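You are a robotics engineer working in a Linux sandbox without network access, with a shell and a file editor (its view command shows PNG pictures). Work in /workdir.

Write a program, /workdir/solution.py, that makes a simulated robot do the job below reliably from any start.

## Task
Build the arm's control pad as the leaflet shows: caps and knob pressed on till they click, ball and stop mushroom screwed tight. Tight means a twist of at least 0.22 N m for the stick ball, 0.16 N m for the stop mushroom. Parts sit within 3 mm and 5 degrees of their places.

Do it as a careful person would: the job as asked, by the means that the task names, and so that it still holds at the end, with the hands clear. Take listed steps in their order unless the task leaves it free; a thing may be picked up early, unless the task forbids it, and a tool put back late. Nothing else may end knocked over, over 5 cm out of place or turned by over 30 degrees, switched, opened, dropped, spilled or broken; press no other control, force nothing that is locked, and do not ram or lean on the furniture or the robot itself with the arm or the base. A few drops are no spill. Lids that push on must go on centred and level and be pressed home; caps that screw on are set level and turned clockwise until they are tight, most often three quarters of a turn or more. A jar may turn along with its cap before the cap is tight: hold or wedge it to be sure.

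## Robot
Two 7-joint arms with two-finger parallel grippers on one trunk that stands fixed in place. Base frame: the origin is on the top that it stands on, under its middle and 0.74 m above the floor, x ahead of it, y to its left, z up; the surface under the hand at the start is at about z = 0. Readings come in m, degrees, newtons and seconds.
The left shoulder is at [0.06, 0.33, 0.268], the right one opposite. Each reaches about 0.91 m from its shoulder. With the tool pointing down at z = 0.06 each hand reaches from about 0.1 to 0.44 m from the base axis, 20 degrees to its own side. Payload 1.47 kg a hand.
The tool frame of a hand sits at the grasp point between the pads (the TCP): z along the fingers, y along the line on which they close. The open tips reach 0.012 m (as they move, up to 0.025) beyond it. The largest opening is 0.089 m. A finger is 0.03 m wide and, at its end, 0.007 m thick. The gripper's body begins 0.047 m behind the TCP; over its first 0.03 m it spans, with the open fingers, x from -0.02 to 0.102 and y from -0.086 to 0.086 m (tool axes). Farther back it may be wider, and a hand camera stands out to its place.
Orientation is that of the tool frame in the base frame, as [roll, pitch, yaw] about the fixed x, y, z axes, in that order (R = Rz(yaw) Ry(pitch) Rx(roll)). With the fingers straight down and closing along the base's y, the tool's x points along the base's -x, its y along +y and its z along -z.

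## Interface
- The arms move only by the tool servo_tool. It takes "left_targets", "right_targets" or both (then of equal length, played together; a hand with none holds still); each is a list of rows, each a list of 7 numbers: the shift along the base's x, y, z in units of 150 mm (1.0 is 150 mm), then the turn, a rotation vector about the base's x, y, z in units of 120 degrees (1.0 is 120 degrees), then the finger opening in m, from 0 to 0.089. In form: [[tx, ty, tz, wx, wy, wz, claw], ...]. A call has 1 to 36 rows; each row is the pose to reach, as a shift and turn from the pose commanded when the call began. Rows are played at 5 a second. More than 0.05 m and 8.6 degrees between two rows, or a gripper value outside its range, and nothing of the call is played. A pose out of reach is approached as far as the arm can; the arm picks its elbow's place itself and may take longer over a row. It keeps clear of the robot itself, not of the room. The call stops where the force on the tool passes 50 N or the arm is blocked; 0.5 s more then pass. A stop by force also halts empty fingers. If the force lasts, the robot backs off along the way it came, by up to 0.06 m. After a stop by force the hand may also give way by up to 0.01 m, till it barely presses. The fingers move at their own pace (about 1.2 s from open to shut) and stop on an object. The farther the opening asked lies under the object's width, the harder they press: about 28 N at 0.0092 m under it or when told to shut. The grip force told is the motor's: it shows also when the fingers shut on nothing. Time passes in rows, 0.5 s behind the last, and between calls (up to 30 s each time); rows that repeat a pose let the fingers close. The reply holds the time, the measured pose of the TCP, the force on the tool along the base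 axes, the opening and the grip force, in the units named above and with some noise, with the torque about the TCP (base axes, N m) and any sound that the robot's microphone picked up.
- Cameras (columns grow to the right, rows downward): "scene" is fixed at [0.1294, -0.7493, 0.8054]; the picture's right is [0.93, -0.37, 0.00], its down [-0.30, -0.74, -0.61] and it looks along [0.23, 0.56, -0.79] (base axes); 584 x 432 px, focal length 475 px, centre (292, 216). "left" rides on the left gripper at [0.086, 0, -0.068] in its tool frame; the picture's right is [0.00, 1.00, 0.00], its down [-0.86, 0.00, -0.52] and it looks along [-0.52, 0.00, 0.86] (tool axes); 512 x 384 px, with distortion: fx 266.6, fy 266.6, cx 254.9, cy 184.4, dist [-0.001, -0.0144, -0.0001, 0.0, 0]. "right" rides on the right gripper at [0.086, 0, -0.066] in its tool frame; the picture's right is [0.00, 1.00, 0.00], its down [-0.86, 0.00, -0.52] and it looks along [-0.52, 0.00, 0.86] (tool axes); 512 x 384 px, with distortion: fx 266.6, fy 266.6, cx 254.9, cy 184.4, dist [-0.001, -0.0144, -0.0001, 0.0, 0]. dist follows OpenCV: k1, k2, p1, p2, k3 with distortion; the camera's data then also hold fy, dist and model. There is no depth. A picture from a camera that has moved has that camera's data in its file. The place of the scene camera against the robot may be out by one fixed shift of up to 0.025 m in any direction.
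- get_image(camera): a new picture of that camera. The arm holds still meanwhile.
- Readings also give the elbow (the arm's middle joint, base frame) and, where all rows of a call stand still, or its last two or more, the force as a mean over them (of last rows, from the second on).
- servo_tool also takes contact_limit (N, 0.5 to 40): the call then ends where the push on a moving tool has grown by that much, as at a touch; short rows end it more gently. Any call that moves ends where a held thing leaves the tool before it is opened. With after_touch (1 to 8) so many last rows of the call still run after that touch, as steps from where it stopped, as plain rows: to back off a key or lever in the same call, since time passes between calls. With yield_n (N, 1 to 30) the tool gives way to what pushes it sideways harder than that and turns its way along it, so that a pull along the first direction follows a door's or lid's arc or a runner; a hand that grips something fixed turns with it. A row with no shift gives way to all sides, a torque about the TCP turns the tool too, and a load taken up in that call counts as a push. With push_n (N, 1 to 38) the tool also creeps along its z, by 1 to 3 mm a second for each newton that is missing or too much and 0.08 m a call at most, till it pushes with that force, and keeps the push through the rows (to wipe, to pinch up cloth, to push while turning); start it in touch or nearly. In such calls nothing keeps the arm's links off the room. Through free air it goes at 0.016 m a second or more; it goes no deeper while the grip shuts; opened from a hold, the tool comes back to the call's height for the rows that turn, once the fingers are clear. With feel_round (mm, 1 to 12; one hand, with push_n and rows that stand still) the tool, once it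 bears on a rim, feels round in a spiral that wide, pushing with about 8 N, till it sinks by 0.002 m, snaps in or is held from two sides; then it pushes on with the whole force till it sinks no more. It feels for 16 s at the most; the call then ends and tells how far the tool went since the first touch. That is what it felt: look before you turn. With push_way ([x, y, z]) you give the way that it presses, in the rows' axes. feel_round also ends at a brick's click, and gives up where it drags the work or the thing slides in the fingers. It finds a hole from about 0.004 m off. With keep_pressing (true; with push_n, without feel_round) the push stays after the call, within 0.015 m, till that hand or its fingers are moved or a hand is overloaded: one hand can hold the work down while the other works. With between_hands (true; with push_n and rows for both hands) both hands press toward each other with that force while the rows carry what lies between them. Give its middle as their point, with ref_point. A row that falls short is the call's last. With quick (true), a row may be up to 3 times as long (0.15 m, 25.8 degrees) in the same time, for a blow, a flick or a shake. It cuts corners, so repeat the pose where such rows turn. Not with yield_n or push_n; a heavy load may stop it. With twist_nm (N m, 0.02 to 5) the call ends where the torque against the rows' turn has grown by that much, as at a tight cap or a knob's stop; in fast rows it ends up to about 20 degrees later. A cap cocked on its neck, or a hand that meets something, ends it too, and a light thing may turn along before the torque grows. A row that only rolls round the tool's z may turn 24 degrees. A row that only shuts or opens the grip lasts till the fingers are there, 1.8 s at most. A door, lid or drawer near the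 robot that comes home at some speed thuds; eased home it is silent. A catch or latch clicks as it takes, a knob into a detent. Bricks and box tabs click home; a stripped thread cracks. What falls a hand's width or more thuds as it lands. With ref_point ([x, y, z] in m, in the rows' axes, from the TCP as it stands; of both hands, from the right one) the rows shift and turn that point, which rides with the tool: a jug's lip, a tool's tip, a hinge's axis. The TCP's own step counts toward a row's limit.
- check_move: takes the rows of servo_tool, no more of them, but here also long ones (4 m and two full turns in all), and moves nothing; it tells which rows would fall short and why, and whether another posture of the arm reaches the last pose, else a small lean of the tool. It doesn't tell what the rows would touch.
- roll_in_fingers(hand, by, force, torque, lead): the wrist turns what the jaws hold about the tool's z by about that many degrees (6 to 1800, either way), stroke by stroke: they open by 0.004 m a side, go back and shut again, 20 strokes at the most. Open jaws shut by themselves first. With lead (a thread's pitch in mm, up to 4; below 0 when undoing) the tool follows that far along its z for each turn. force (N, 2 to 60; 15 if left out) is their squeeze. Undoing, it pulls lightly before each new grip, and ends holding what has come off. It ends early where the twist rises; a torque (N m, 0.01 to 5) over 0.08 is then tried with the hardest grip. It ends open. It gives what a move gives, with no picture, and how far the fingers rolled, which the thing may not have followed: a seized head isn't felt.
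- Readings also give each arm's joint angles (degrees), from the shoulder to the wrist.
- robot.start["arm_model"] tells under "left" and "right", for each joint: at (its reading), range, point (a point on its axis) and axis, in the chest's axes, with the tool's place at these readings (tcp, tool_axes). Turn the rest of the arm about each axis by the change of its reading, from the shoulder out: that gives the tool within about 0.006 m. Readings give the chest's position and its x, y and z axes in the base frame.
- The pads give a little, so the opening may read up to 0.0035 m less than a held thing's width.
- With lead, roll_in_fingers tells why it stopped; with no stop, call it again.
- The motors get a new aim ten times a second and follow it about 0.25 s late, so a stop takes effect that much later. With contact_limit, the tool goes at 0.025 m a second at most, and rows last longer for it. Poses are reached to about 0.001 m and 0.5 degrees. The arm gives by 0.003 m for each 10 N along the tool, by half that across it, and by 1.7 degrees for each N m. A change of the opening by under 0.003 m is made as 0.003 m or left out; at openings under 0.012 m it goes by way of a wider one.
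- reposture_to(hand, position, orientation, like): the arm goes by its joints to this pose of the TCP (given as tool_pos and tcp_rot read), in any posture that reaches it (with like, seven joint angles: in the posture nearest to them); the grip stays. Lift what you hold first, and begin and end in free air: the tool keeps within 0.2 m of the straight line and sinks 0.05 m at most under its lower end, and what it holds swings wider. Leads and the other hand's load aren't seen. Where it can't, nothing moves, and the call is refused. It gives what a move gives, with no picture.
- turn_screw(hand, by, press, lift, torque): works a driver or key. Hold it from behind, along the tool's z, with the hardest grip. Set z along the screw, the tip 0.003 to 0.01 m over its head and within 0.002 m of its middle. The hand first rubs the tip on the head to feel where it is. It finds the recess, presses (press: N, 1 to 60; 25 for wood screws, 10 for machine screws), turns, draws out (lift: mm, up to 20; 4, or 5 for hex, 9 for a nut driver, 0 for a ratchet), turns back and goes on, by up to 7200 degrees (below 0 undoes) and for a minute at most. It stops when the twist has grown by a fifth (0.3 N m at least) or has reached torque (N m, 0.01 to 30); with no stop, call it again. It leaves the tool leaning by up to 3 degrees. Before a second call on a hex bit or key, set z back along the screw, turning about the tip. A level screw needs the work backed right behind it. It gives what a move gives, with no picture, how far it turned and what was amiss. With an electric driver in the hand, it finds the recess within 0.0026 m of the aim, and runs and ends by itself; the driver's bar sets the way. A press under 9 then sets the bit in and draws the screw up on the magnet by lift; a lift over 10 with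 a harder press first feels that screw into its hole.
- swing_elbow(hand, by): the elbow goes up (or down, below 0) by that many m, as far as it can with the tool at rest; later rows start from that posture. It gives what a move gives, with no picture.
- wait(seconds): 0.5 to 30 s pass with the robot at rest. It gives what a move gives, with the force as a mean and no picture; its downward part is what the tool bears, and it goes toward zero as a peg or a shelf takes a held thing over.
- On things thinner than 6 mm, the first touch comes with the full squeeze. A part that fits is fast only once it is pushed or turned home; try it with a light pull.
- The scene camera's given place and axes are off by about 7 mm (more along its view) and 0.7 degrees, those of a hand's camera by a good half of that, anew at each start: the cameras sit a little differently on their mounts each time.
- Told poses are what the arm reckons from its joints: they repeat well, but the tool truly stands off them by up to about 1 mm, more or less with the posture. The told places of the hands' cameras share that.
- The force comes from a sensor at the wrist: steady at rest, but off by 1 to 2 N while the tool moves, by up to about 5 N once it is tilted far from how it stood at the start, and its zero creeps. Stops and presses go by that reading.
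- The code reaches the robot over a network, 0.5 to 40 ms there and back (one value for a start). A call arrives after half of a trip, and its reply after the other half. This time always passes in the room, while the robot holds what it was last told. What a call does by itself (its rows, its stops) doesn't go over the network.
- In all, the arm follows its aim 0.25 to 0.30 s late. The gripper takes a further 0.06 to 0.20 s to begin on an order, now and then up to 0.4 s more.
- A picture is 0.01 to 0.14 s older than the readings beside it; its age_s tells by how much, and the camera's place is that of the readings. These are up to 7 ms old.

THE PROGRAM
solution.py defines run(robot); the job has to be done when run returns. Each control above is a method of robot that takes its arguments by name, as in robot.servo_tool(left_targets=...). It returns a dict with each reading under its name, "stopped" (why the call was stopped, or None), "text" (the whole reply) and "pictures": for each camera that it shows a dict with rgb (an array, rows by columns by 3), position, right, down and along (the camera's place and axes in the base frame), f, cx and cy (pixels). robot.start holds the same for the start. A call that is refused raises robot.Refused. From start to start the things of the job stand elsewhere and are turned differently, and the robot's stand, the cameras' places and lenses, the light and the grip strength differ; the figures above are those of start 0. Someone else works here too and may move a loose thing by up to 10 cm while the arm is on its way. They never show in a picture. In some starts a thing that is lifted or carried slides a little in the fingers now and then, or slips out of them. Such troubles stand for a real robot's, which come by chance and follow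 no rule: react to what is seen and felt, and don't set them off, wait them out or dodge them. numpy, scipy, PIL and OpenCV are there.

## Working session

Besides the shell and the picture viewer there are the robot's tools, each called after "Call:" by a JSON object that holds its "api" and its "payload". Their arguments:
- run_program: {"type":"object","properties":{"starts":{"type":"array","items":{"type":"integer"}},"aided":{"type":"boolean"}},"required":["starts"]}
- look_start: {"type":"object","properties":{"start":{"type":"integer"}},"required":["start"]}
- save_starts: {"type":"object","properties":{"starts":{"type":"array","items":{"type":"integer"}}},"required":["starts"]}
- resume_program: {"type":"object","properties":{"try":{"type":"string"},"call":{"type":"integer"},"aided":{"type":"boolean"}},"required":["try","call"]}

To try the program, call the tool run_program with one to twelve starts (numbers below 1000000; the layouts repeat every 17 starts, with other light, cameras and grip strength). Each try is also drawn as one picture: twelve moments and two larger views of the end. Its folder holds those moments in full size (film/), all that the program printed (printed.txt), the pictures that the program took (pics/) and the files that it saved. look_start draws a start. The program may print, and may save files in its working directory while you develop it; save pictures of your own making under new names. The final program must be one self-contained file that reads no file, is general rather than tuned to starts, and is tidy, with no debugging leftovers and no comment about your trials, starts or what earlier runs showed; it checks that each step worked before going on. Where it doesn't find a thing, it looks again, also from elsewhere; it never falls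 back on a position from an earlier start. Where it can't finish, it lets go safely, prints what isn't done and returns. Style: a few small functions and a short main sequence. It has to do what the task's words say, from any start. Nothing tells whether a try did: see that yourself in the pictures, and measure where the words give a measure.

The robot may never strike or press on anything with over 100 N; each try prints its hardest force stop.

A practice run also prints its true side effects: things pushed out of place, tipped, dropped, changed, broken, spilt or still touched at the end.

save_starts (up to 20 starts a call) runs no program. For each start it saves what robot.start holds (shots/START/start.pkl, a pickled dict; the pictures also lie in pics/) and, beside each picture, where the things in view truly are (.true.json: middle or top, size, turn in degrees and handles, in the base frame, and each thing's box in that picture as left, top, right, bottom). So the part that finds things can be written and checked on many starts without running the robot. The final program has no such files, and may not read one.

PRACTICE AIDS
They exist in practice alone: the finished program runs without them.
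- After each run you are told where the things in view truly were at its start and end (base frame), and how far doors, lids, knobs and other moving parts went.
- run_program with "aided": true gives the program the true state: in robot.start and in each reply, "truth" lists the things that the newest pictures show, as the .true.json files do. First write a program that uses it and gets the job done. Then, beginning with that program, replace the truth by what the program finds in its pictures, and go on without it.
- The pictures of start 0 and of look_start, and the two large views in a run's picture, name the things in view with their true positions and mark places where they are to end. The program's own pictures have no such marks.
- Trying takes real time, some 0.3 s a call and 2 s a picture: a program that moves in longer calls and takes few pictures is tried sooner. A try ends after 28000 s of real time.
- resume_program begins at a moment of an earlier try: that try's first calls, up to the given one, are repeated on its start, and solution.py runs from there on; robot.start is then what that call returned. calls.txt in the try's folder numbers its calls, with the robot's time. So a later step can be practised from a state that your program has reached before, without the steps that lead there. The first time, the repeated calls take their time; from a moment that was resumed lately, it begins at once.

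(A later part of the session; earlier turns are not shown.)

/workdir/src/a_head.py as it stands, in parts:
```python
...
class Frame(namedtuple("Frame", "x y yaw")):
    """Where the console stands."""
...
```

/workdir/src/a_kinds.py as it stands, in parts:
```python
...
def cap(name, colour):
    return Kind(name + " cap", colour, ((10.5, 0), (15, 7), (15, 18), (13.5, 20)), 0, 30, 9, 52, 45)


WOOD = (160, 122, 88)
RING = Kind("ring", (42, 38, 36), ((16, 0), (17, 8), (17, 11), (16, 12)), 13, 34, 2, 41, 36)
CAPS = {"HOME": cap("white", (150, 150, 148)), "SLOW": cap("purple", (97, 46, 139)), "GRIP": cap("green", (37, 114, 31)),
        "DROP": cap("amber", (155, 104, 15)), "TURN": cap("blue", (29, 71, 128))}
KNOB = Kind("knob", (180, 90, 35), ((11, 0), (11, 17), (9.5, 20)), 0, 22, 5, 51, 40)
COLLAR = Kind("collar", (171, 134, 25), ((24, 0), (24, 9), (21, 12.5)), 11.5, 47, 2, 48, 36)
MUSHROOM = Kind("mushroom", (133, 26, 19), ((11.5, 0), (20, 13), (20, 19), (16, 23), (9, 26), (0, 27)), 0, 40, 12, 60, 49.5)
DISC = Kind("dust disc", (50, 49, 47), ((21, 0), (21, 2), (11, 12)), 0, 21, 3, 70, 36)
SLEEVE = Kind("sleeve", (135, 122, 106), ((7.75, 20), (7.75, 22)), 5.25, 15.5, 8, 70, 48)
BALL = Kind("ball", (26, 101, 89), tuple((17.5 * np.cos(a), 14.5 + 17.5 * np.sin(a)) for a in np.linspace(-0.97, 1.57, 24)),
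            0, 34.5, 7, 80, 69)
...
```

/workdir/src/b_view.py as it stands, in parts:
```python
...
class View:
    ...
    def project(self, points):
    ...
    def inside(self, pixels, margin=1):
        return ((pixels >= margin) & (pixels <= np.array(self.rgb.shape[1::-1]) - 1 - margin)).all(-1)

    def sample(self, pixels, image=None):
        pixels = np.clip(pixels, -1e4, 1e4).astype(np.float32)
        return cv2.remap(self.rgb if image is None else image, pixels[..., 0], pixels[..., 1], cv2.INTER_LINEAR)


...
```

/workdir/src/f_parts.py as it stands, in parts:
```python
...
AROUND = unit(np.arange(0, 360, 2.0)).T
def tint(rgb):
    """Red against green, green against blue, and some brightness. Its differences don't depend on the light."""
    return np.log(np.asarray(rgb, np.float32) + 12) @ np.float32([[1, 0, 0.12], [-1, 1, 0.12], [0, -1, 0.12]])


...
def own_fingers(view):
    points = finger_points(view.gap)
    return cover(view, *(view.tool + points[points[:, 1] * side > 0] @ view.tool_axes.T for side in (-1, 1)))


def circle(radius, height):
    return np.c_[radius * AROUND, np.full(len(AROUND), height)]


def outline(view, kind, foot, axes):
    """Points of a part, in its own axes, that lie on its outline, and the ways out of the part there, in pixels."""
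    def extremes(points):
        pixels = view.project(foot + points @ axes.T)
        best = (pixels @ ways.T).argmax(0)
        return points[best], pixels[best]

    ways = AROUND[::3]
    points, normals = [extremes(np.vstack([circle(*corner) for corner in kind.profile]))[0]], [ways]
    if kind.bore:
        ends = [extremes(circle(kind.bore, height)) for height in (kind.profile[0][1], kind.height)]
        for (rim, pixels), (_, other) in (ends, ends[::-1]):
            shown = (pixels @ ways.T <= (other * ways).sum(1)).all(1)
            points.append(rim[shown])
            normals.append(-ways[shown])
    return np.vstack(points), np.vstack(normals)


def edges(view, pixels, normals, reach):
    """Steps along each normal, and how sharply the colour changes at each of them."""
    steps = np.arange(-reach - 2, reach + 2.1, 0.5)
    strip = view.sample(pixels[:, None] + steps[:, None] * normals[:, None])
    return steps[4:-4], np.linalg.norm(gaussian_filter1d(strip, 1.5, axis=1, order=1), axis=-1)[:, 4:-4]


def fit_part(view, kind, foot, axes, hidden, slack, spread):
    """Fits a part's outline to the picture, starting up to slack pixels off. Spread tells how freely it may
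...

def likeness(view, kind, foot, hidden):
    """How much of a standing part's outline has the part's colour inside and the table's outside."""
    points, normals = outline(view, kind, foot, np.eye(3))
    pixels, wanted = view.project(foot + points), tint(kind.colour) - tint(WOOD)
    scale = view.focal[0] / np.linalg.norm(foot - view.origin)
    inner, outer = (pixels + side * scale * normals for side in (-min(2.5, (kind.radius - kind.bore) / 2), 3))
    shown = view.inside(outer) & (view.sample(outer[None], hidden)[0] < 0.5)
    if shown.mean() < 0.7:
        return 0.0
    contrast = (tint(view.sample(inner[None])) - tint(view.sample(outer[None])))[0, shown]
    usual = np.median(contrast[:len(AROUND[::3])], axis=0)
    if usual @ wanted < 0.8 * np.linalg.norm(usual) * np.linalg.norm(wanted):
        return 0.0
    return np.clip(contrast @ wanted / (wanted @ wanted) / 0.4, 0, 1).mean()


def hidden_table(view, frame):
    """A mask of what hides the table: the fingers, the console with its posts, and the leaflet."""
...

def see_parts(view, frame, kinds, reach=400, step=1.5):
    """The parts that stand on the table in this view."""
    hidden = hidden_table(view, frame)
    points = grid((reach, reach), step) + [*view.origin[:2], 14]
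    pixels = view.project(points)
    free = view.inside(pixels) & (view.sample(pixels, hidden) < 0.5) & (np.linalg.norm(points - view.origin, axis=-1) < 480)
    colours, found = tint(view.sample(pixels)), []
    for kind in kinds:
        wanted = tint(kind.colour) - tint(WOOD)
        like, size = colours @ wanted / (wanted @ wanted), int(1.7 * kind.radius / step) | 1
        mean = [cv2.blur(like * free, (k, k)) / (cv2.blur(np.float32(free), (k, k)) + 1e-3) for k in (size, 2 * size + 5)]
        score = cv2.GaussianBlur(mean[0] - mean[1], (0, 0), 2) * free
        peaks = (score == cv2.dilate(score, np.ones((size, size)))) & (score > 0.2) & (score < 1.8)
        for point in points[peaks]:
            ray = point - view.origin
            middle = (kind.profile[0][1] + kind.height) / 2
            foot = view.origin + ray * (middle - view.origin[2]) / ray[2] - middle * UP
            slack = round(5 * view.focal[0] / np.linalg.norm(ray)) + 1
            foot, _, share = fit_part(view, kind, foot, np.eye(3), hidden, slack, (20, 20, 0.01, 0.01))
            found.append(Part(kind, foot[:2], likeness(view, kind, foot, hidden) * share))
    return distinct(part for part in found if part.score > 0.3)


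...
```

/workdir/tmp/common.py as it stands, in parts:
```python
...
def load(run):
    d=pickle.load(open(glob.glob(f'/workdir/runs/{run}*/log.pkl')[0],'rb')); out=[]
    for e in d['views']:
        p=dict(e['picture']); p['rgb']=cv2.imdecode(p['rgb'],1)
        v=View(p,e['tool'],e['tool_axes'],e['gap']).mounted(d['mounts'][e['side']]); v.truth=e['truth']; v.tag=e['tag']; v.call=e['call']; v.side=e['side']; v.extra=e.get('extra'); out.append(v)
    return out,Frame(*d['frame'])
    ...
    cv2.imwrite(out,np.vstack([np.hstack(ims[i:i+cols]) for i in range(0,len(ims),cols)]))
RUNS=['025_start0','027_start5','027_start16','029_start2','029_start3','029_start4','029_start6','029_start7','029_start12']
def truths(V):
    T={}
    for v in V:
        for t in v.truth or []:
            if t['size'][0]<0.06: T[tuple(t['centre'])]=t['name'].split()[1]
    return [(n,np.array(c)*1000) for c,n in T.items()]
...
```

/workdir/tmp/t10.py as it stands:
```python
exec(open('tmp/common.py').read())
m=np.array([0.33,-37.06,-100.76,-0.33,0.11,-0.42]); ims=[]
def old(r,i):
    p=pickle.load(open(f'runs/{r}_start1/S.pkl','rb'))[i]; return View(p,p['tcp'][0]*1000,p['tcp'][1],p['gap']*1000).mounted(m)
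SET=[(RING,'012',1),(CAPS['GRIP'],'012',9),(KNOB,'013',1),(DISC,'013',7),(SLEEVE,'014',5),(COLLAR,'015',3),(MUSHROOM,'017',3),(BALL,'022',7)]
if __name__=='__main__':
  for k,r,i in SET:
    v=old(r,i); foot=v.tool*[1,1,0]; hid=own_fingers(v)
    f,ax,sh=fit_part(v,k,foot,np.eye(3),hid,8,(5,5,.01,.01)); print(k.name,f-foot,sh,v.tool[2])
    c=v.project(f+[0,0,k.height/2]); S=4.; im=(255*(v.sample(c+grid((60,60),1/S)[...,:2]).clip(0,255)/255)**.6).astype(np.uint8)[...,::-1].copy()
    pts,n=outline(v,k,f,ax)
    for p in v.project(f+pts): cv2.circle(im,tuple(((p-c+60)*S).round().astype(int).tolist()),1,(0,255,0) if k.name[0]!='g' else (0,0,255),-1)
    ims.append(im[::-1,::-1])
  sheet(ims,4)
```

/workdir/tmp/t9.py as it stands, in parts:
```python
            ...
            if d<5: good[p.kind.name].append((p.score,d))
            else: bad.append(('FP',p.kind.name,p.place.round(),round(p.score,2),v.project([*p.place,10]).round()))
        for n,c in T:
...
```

View /workdir/tmp/a.png

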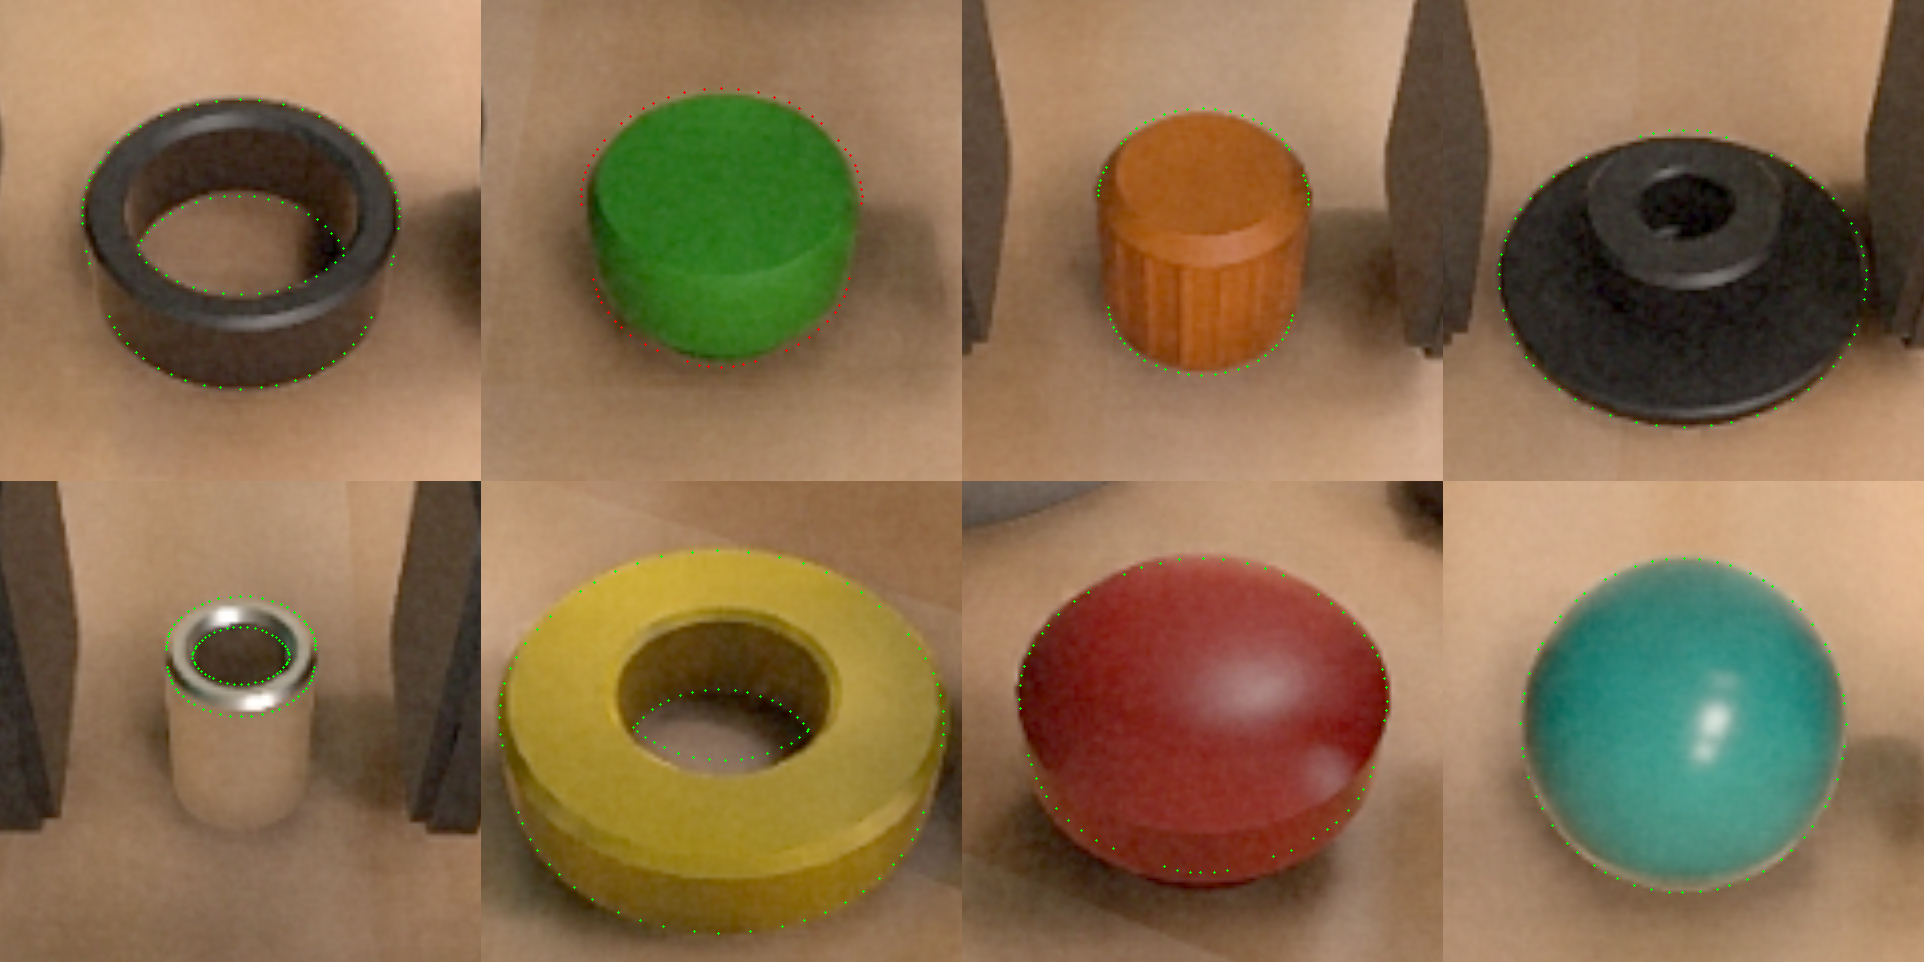

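```bash
cd /workdir; cat > tmp/t11.py <<'E'
exec(open('tmp/t10.py').read().replace("__name__=='__main__'","0"))
exec(open('tmp/prof.py').read())
data={}
for run in ['029_start2','029_start4','029_start6','029_start7','029_start12','027_start5']:
    V,f=load(run); data[run]=(V,f,truths(V))
V=[old(r,i) for r,ii in (('012',(0,1,8,9)),('013',(0,1,6,7)),('014',(4,5)),('015',(2,3)),('017',(2,3)),('022',(6,7))) for i in ii]
data['one']=(V,Frame(354.76,193.56,-134.145),[(k.name.split()[-1],old(r,i).tool*[1,1,0]) for k,r,i in SET])
for name,(kind,x0,build) in PROF.items():
  if sys.argv[1:] and name not in sys.argv[1:]: continue
  x=np.array(x0,float)
  for it in range(2):
    k=build(kind,x); obs=[]; feet=[]
    for ri,(run,(V,f,T)) in enumerate(data.items()):
        for n,c in T:
            if n!=name: continue
            c=c*[1,1,0]; os_=[]
            for v in V:
                if not v.inside(v.project(c),25) or np.linalg.norm(v.origin-c)>300: continue
                hid=hidden_table(v,f) if np.linalg.norm(v.origin-c)>150 else own_fingers(v)
                ft,_,sh=fit_part(v,k,c,np.eye(3),hid,7,(5,5,.01,.01))
                if sh<.45 or np.linalg.norm(ft-c)>4: continue
                pts,nr=outline(v,k,ft,np.eye(3)); px=v.project(ft+pts); ok=v.inside(px,3)&(v.sample(px[None],hid)[0]<.5)
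                if ok.mean()<.8: continue
                st,sp=edges(v,px,nr,2); b=sp[:,1:-1].argmax(1)+1; R=np.arange(len(b)); a,p,d=sp[R,b-1],sp[R,b],sp[R,b+1]
                off=st[b]+np.clip((a-d)/np.minimum(4*(a-2*p+d),-1e-6),-.5,.5); e=px+off[:,None]*nr; ok&=p>.35*np.median(p)
                # tangent plane of each edge
                J=np.stack([(v.project(ft+pts+d*.01)-px)/.01 for d in np.eye(3)],-1); N=np.einsum('ni,nij->nj',nr,J); s=np.linalg.norm(N,axis=1); N/=s[:,None]
                h=(N*(ft+pts)).sum(1)+off/s; inner=np.arange(len(b))>=60
                os_.append((ft,np.c_[N,h,s,inner,0*s+ri,0*s+len(feet),0*s+len(obs)+len(os_)][ok]))
            if len(os_)>=2: feet.append(np.mean([o[0] for o in os_],0)); obs+=[o[1] for o in os_]
    O=np.vstack(obs); N,h,s,inner=O[:,:3],O[:,3],O[:,4],O[:,5]>0; ri,fi,vi=O[:,6:].T.astype(int); nf=len(feet); nv=len(obs); n=len(x); c=np.hypot(N[:,0],N[:,1])
    def res(y):
        kk=build(kind,y[:n]); P=np.array(kk.profile); F=np.c_[y[n:n+2*nf].reshape(-1,2),np.zeros(nf)]; sw=y[n+2*nf:n+2*nf+7]; dv=y[n+2*nf+7:].reshape(-1,2)
        H=(np.outer(c,P[:,0])+np.outer(N[:,2],P[:,1])).max(1)
        if inner.any():
            B=np.array(kk.bore); H=np.where(inner,(-np.outer(c,B[:,0])+np.outer(N[:,2],B[:,1])).max(1),H)
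        return np.r_[((N*F[fi]).sum(1)+(N[:,:2]*dv[vi]).sum(1)+H-h)*s+sw[ri],(y[:n]-x0)*.5,sw*5,dv.ravel()*6]
    r=least_squares(res,np.r_[x,np.array(feet)[:,:2].ravel(),np.zeros(7+2*nv)],loss='soft_l1',f_scale=.3,max_nfev=25); x=r.x[:n]
  e=r.fun[:len(h)]/s; th=np.degrees(np.arcsin(N[:,2]))
  print(name,'views',nv,x,'swell',r.x[n+2*nf:n+2*nf+7],'mad',np.median(abs(e)).round(2))
  for m_ in (~inner,inner):
      if m_.any(): print('    ',[(a,round(float(np.median(e[m_&(abs(th-a)<5)])),2)) for a in range(-50,51,10) if (m_&(abs(th-a)<5)).sum()>5])
E
cat > tmp/prof.py <<'E'
def B(f): return lambda k,x: k._replace(**dict(zip(('profile','bore'),f(*x))))
PROF=dict(
 ring=(RING,[16.2,0,17,9.5,11,16,13,0.5,13,11.5],B(lambda a,b,c,d,e,f,g,h,i,j:(((a,b),(c,d),(c,e),(f,12)),((g,h),(i,j))))),
 cap=(CAPS['GRIP'],[10.5,14.5,7.5,14.5,18.5,13.3],B(lambda a,b,c,d,e,f:(((a,0),(b,c),(d,e),(f,20)),()))),
 knob=(KNOB,[10.7,0.3,11,17,9],B(lambda a,b,c,d,e:(((a,b),(c,d),(e,20)),()))),
 collar=(COLLAR,[24,0.3,24,10,22.5,11.7,.5,11.7,11],B(lambda a,b,c,d,e,f,g,h,i:(((a,b),(c,d),(e,12.5)),((f,g),(h,i))))),
 mushroom=(MUSHROOM,[11.5,20,11,20,19,16,23.5,9,26],B(lambda a,b,c,d,e,f,g,h,i:(((a,0),(b,c),(d,e),(f,g),(h,i),(0,27)),()))),
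 disc=(DISC,[21,.5,21,1.5,11],B(lambda a,b,c,d,e:(((a,b),(c,d),(e,12)),()))),
 sleeve=(SLEEVE,[7.6,20.5,7.4,21.7,5.1,21,5.1,21.5],B(lambda a,b,c,d,e,f,g,h:(((a,b),(c,d)),((e,f),(g,h))))),
 ball=(BALL,[17.3,14.7,17.3],B(lambda a,b,c:(tuple((a*np.cos(t),b+c*np.sin(t)) for t in np.linspace(-.97,1.57,24)),()))))
E
python3 - <<'E'
s=open('/workdir/src/f_parts.py').read()
s=s.replace("ends = [extremes(circle(kind.bore, height)) for height in (kind.profile[0][1], kind.height)]","ends = [extremes(circle(*corner)) for corner in kind.bore]")
s=s.replace("(-min(2.5, (kind.radius - kind.bore) / 2), 3))","(-1.3 if kind is SLEEVE else -2, 3))")
open('/workdir/src/f_parts.py','w').write(s)
s=open('/workdir/src/a_kinds.py').read()
s=s.replace(")), 0, ",")), (), ").replace("            0, 34.5","            (), 34.5").replace(")), 13, 34",")), ((13, 0), (13, 12)), 34").replace(")), 11.5, 47",")), ((11.5, 0), (11.5, 11)), 47").replace(")), 5.25, 15.5",")), ((5.2, 21), (5.2, 21.5)), 15.5")
open('/workdir/src/a_kinds.py','w').write(s)
E
OMP_NUM_THREADS=1 python3 tmp/t11.py
```

```text
ring views 34 [16.81  0.18 17.03  9.53 10.68 15.71 12.51  0.44 12.29 10.38] swell [-0.03 -0.06 -0.05 -0.05 -0.11 -0.13 -0.03] mad 0.1
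     [(-50, -0.01), (-40, 0.08), (-30, 0.01), (-20, -0.02), (-10, -0.01), (0, 0.04), (10, -0.01), (20, 0.0), (30, 0.01), (40, 0.01), (50, 0.05)]
     [(-50, 0.04), (-40, 0.05), (-30, -0.03), (-20, -0.04), (-10, 0.07), (0, 0.0), (10, 0.0), (20, -0.07), (30, -0.06), (40, 0.09), (50, -0.13)]
cap views 50 [10.6  14.71  6.76 14.68 16.87 11.98] swell [-0.01 -0.14 -0.05 -0.01 -0.26 -0.19 -0.1 ] mad 0.11
     [(-40, 0.05), (-30, -0.01), (-20, 0.02), (-10, -0.01), (0, -0.03), (10, -0.05), (20, 0.02), (30, 0.03), (40, -0.04), (50, 0.06)]
knob views 6 [10.98  0.23 11.11 17.47  8.61] swell [-0.   -0.    0.   -0.01 -0.    0.    0.01] mad 0.07
     [(-40, -0.01), (-30, 0.01), (-20, -0.01), (-10, 0.03), (0, -0.11), (10, 0.0), (20, 0.02), (30, 0.02), (40, -0.02), (50, 0.01)]
collar views 6 [23.21  0.79 23.65 11.05 23.03 16.45 -4.6  11.46 12.32] swell [-0.   -0.   -0.08 -0.   -0.2  -0.    0.04] mad 0.21
     [(-30, 0.0), (-20, 0.08), (-10, 0.04), (0, 0.02), (10, -0.04), (20, -0.07), (30, -0.07), (40, 0.0), (50, 0.02)]
     [(-40, -0.35), (-30, 0.38), (-20, 0.19), (0, 0.02), (10, 0.0), (20, 0.06), (30, -0.06), (40, -0.09)]
mushroom views 5 [11.39 19.84 11.36 20.02 20.26 16.45 23.93  9.   26.  ] swell [-0.   -0.    0.   -0.18 -0.    0.   -0.03] mad 0.06
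     [(-30, 0.05), (-20, -0.02), (-10, -0.01), (0, 0.04), (10, 0.02), (20, -0.0), (30, 0.03), (40, -0.01), (50, 0.0)]
disc views 4 [20.73  0.02 20.97  2.38 10.22] swell [ 0.    0.   -0.01 -0.    0.   -0.    0.02] mad 0.06
     [(-30, 0.02), (-20, -0.02), (-10, 0.02), (0, -0.02), (10, -0.01), (20, -0.0), (30, -0.02), (40, -0.0), (50, 0.01)]
sleeve views 8 [ 5.93 16.98  5.17 20.28  5.25 20.21  6.53 22.46] swell [-0.04 -0.   -0.    0.    0.09 -0.    0.  ] mad 0.25
     [(-40, 0.57), (-30, 0.05), (-20, -0.42), (-10, -0.6), (0, 0.54), (10, 0.13), (20, 0.07), (30, 0.03), (40, 0.05), (50, 0.02)]
     [(-50, -0.06), (-40, -0.1), (-30, -0.05), (-20, -0.0), (-10, 0.08), (0, 0.01), (10, -0.02), (20, -0.07), (30, -0.14), (40, -0.03), (50, -0.04)]
ball views 8 [16.93 14.97 17.51] swell [-0.44 -0.   -0.21 -0.    0.    0.   -0.05] mad 0.17
     [(-40, 0.17), (-30, 0.11), (-20, 0.01), (-10, 0.02), (0, 0.0), (10, 0.05), (20, -0.04), (30, 0.09), (40, -0.01), (50, 0.06)]
```

```bash
cd /workdir; python3 - <<'E'
s=open('/workdir/src/a_kinds.py').read()
s=s.replace("((16, 0), (17, 8), (17, 11), (16, 12)), ((13, 0), (13, 12))","((16.8, 0.2), (17, 10.7), (15.7, 12)), ((12.5, 0.4), (12.3, 10.4))")
s=s.replace("((10.5, 0), (15, 7), (15, 18), (13.5, 20))","((10.6, 0), (14.7, 6.8), (14.7, 16.9), (12, 20))")
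s=s.replace("((11, 0), (11, 17), (9.5, 20))","((11, 0.2), (11, 17.5), (8.6, 20))")
s=s.replace("((11.5, 0), (20, 13), (20, 19), (16, 23), (9, 26), (0, 27))","((11.4, 0), (19.9, 11.4), (20, 20.3), (16.5, 23.9), (9, 26), (0, 27))")
s=s.replace("((21, 0), (21, 2), (11, 12))","((20.8, 0), (21, 2.3), (10.2, 12))")
s=s.replace("((24, 0), (24, 9), (21, 12.5)), ((11.5, 0), (11.5, 11))","((23.8, 0.3), (23.8, 10.5), (22, 12.5)), ()")
s=s.replace("((7.75, 20), (7.75, 22)), ((5.2, 21), (5.2, 21.5))","((7.6, 20.5), (7, 22)), ((5.25, 20.3), (6, 21.8))")
s=s.replace("(17.5 * np.cos(a), 14.5 + 17.5 * np.sin(a))","(17.1 * np.cos(a), 15 + 17.1 * np.sin(a))").replace("linspace(-0.97, 1.57, 24)","linspace(-1.05, 1.57, 20)")
open('/workdir/src/a_kinds.py','w').write(s)
s=open('/workdir/tmp/prof.py').read()
s=s.replace("[24,0.3,24,10,22.5,11.7,.5,11.7,11],B(lambda a,b,c,d,e,f,g,h,i:(((a,b),(c,d),(e,12.5)),((f,g),(h,i))))","[23.8,0.3,23.8,10.5,22],B(lambda a,b,c,d,e:(((a,b),(c,d),(e,12.5)),()))")
open('/workdir/tmp/prof.py','w').write(s)

s=open('/workdir/src/f_parts.py').read()
old=s[s.index("    usual = np.median"):s.index("    return np.clip(contrast")]
s=s.replace(old,"    if not coloured(kind, np.median(contrast[:len(AROUND[::3])], axis=0)):\n        return 0.0\n")
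s=s.replace('''def likeness(view''','''def coloured(kind, contrast):
    """Whether a contrast with the table goes the way of this part's colour."""
    wanted = tint(kind.colour) - tint(WOOD)
    least = 0.75 if np.ptp(kind.colour) < 40 else 0.93
    return contrast @ wanted > least * np.linalg.norm(contrast) * np.linalg.norm(wanted)


def likeness(view''')
old=s[s.index("    colours, found = tint"):s.index("            ray = point - view.origin")]
new='''    colours, found = np.dstack([tint(view.sample(pixels)) * free[..., None], free]), []
    for kind in kinds:
        wanted, size = tint(kind.colour) - tint(WOOD), int(1.7 * kind.radius / step) | 1
        inner, outer = (cv2.blur(colours, (k, k)) for k in (size, 2 * size + 5))
        contrast = inner[..., :3] / (inner[..., 3:] + 1e-3) - outer[..., :3] / (outer[..., 3:] + 1e-3)
        score = cv2.GaussianBlur(contrast @ wanted / (wanted @ wanted), (0, 0), 2) * free
        peaks = (score == cv2.dilate(score, np.ones((size, size)))) & (score > 0.2) & (score < 1.8) & (inner[..., 3] > 0.8)
        for point in (point for point, seen in zip(points[peaks], contrast[peaks]) if coloured(kind, seen)):
'''
s=s.replace(old,new).replace("reach=400, step=1.5","reach=380, step=2.0")
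open('/workdir/src/f_parts.py','w').write(s)
s=open('/workdir/tmp/t9.py').read()
s=s.replace("            else: bad","            elif p.kind is KNOB and not any(n=='knob' for n,c in T) and p.score>.7: pass\n            else: bad")
open('/workdir/tmp/t9.py','w').write(s)
E
export OMP_NUM_THREADS=1; python3 tmp/t11.py collar ball disc mushroom;  python3 tmp/t9.py > tmp/t9.txt; grep -v -e FP -e MISS tmp/t9.txt; grep -c FP tmp/t9.txt; grep -c MISS tmp/t9.txt
```

```text
collar views 4 [23.54  1.37 23.69 10.67 22.95] swell [ 0.    0.   -0.12 -0.   -0.   -0.    0.02] mad 0.15
     [(-30, -0.03), (-20, 0.02), (-10, 0.06), (0, 0.11), (10, -0.01), (20, -0.1), (30, -0.07), (40, 0.04), (50, -0.0)]
mushroom views 5 [11.39 19.84 11.36 20.02 20.26 16.45 23.93  9.   26.  ] swell [-0.   -0.    0.   -0.18 -0.    0.   -0.03] mad 0.06
     [(-30, 0.05), (-20, -0.02), (-10, -0.01), (0, 0.04), (10, 0.02), (20, -0.0), (30, 0.03), (40, -0.01), (50, 0.0)]
disc views 4 [20.73  0.02 20.97  2.38 10.22] swell [ 0.    0.   -0.01 -0.    0.   -0.    0.02] mad 0.06
     [(-30, 0.02), (-20, -0.02), (-10, 0.02), (0, -0.02), (10, -0.01), (20, -0.0), (30, -0.02), (40, -0.0), (50, 0.01)]
ball views 8 [16.93 14.97 17.51] swell [-0.44 -0.   -0.21 -0.    0.    0.   -0.05] mad 0.17
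     [(-40, 0.17), (-30, 0.11), (-20, 0.01), (-10, 0.02), (0, 0.0), (10, 0.05), (20, -0.04), (30, 0.09), (40, -0.01), (50, 0.06)]
025_start0 s/view 1.04
027_start5 s/view 1.04
027_start16 s/view 1.13
029_start2 s/view 1.22
029_start3 s/view 1.25
029_start4 s/view 0.88
029_start6 s/view 0.9
029_start7 s/view 1.12
029_start12 s/view 1.03
white cap 89 score [0.47 0.6  0.73 0.8 ] err [1.23 2.47 4.8 ]
ring 201 score [0.5  0.62 0.71 0.78] err [1.04 2.53 4.78]
mushroom 57 score [0.53 0.61 0.76 0.82] err [1.56 2.39 2.86]
blue cap 37 score [0.79 0.86 0.95 1.  ] err [1.09 2.47 2.76]
sleeve 20 score [0.3  0.31 0.47 0.57] err [1.19 2.2  3.02]
amber cap 43 score [0.3  0.49 0.73 0.79] err [1.51 2.97 3.61]
dust disc 26 score [0.93 0.95 1.   1.  ] err [1.12 2.48 2.85]
purple cap 43 score [0.82 0.85 0.93 0.95] err [1.06 2.33 2.63]
green cap 69 score [0.67 0.77 0.86 0.92] err [1.02 2.37 3.06]
ball 53 score [0.59 0.66 0.72 0.85] err [0.97 2.19 3.14]
collar 34 score [0.32 0.57 0.69 0.77] err [1.66 2.98 3.61]
knob 20 score [0.83 0.87 0.97 1.  ] err [0.67 1.31 1.34]
13
28
```

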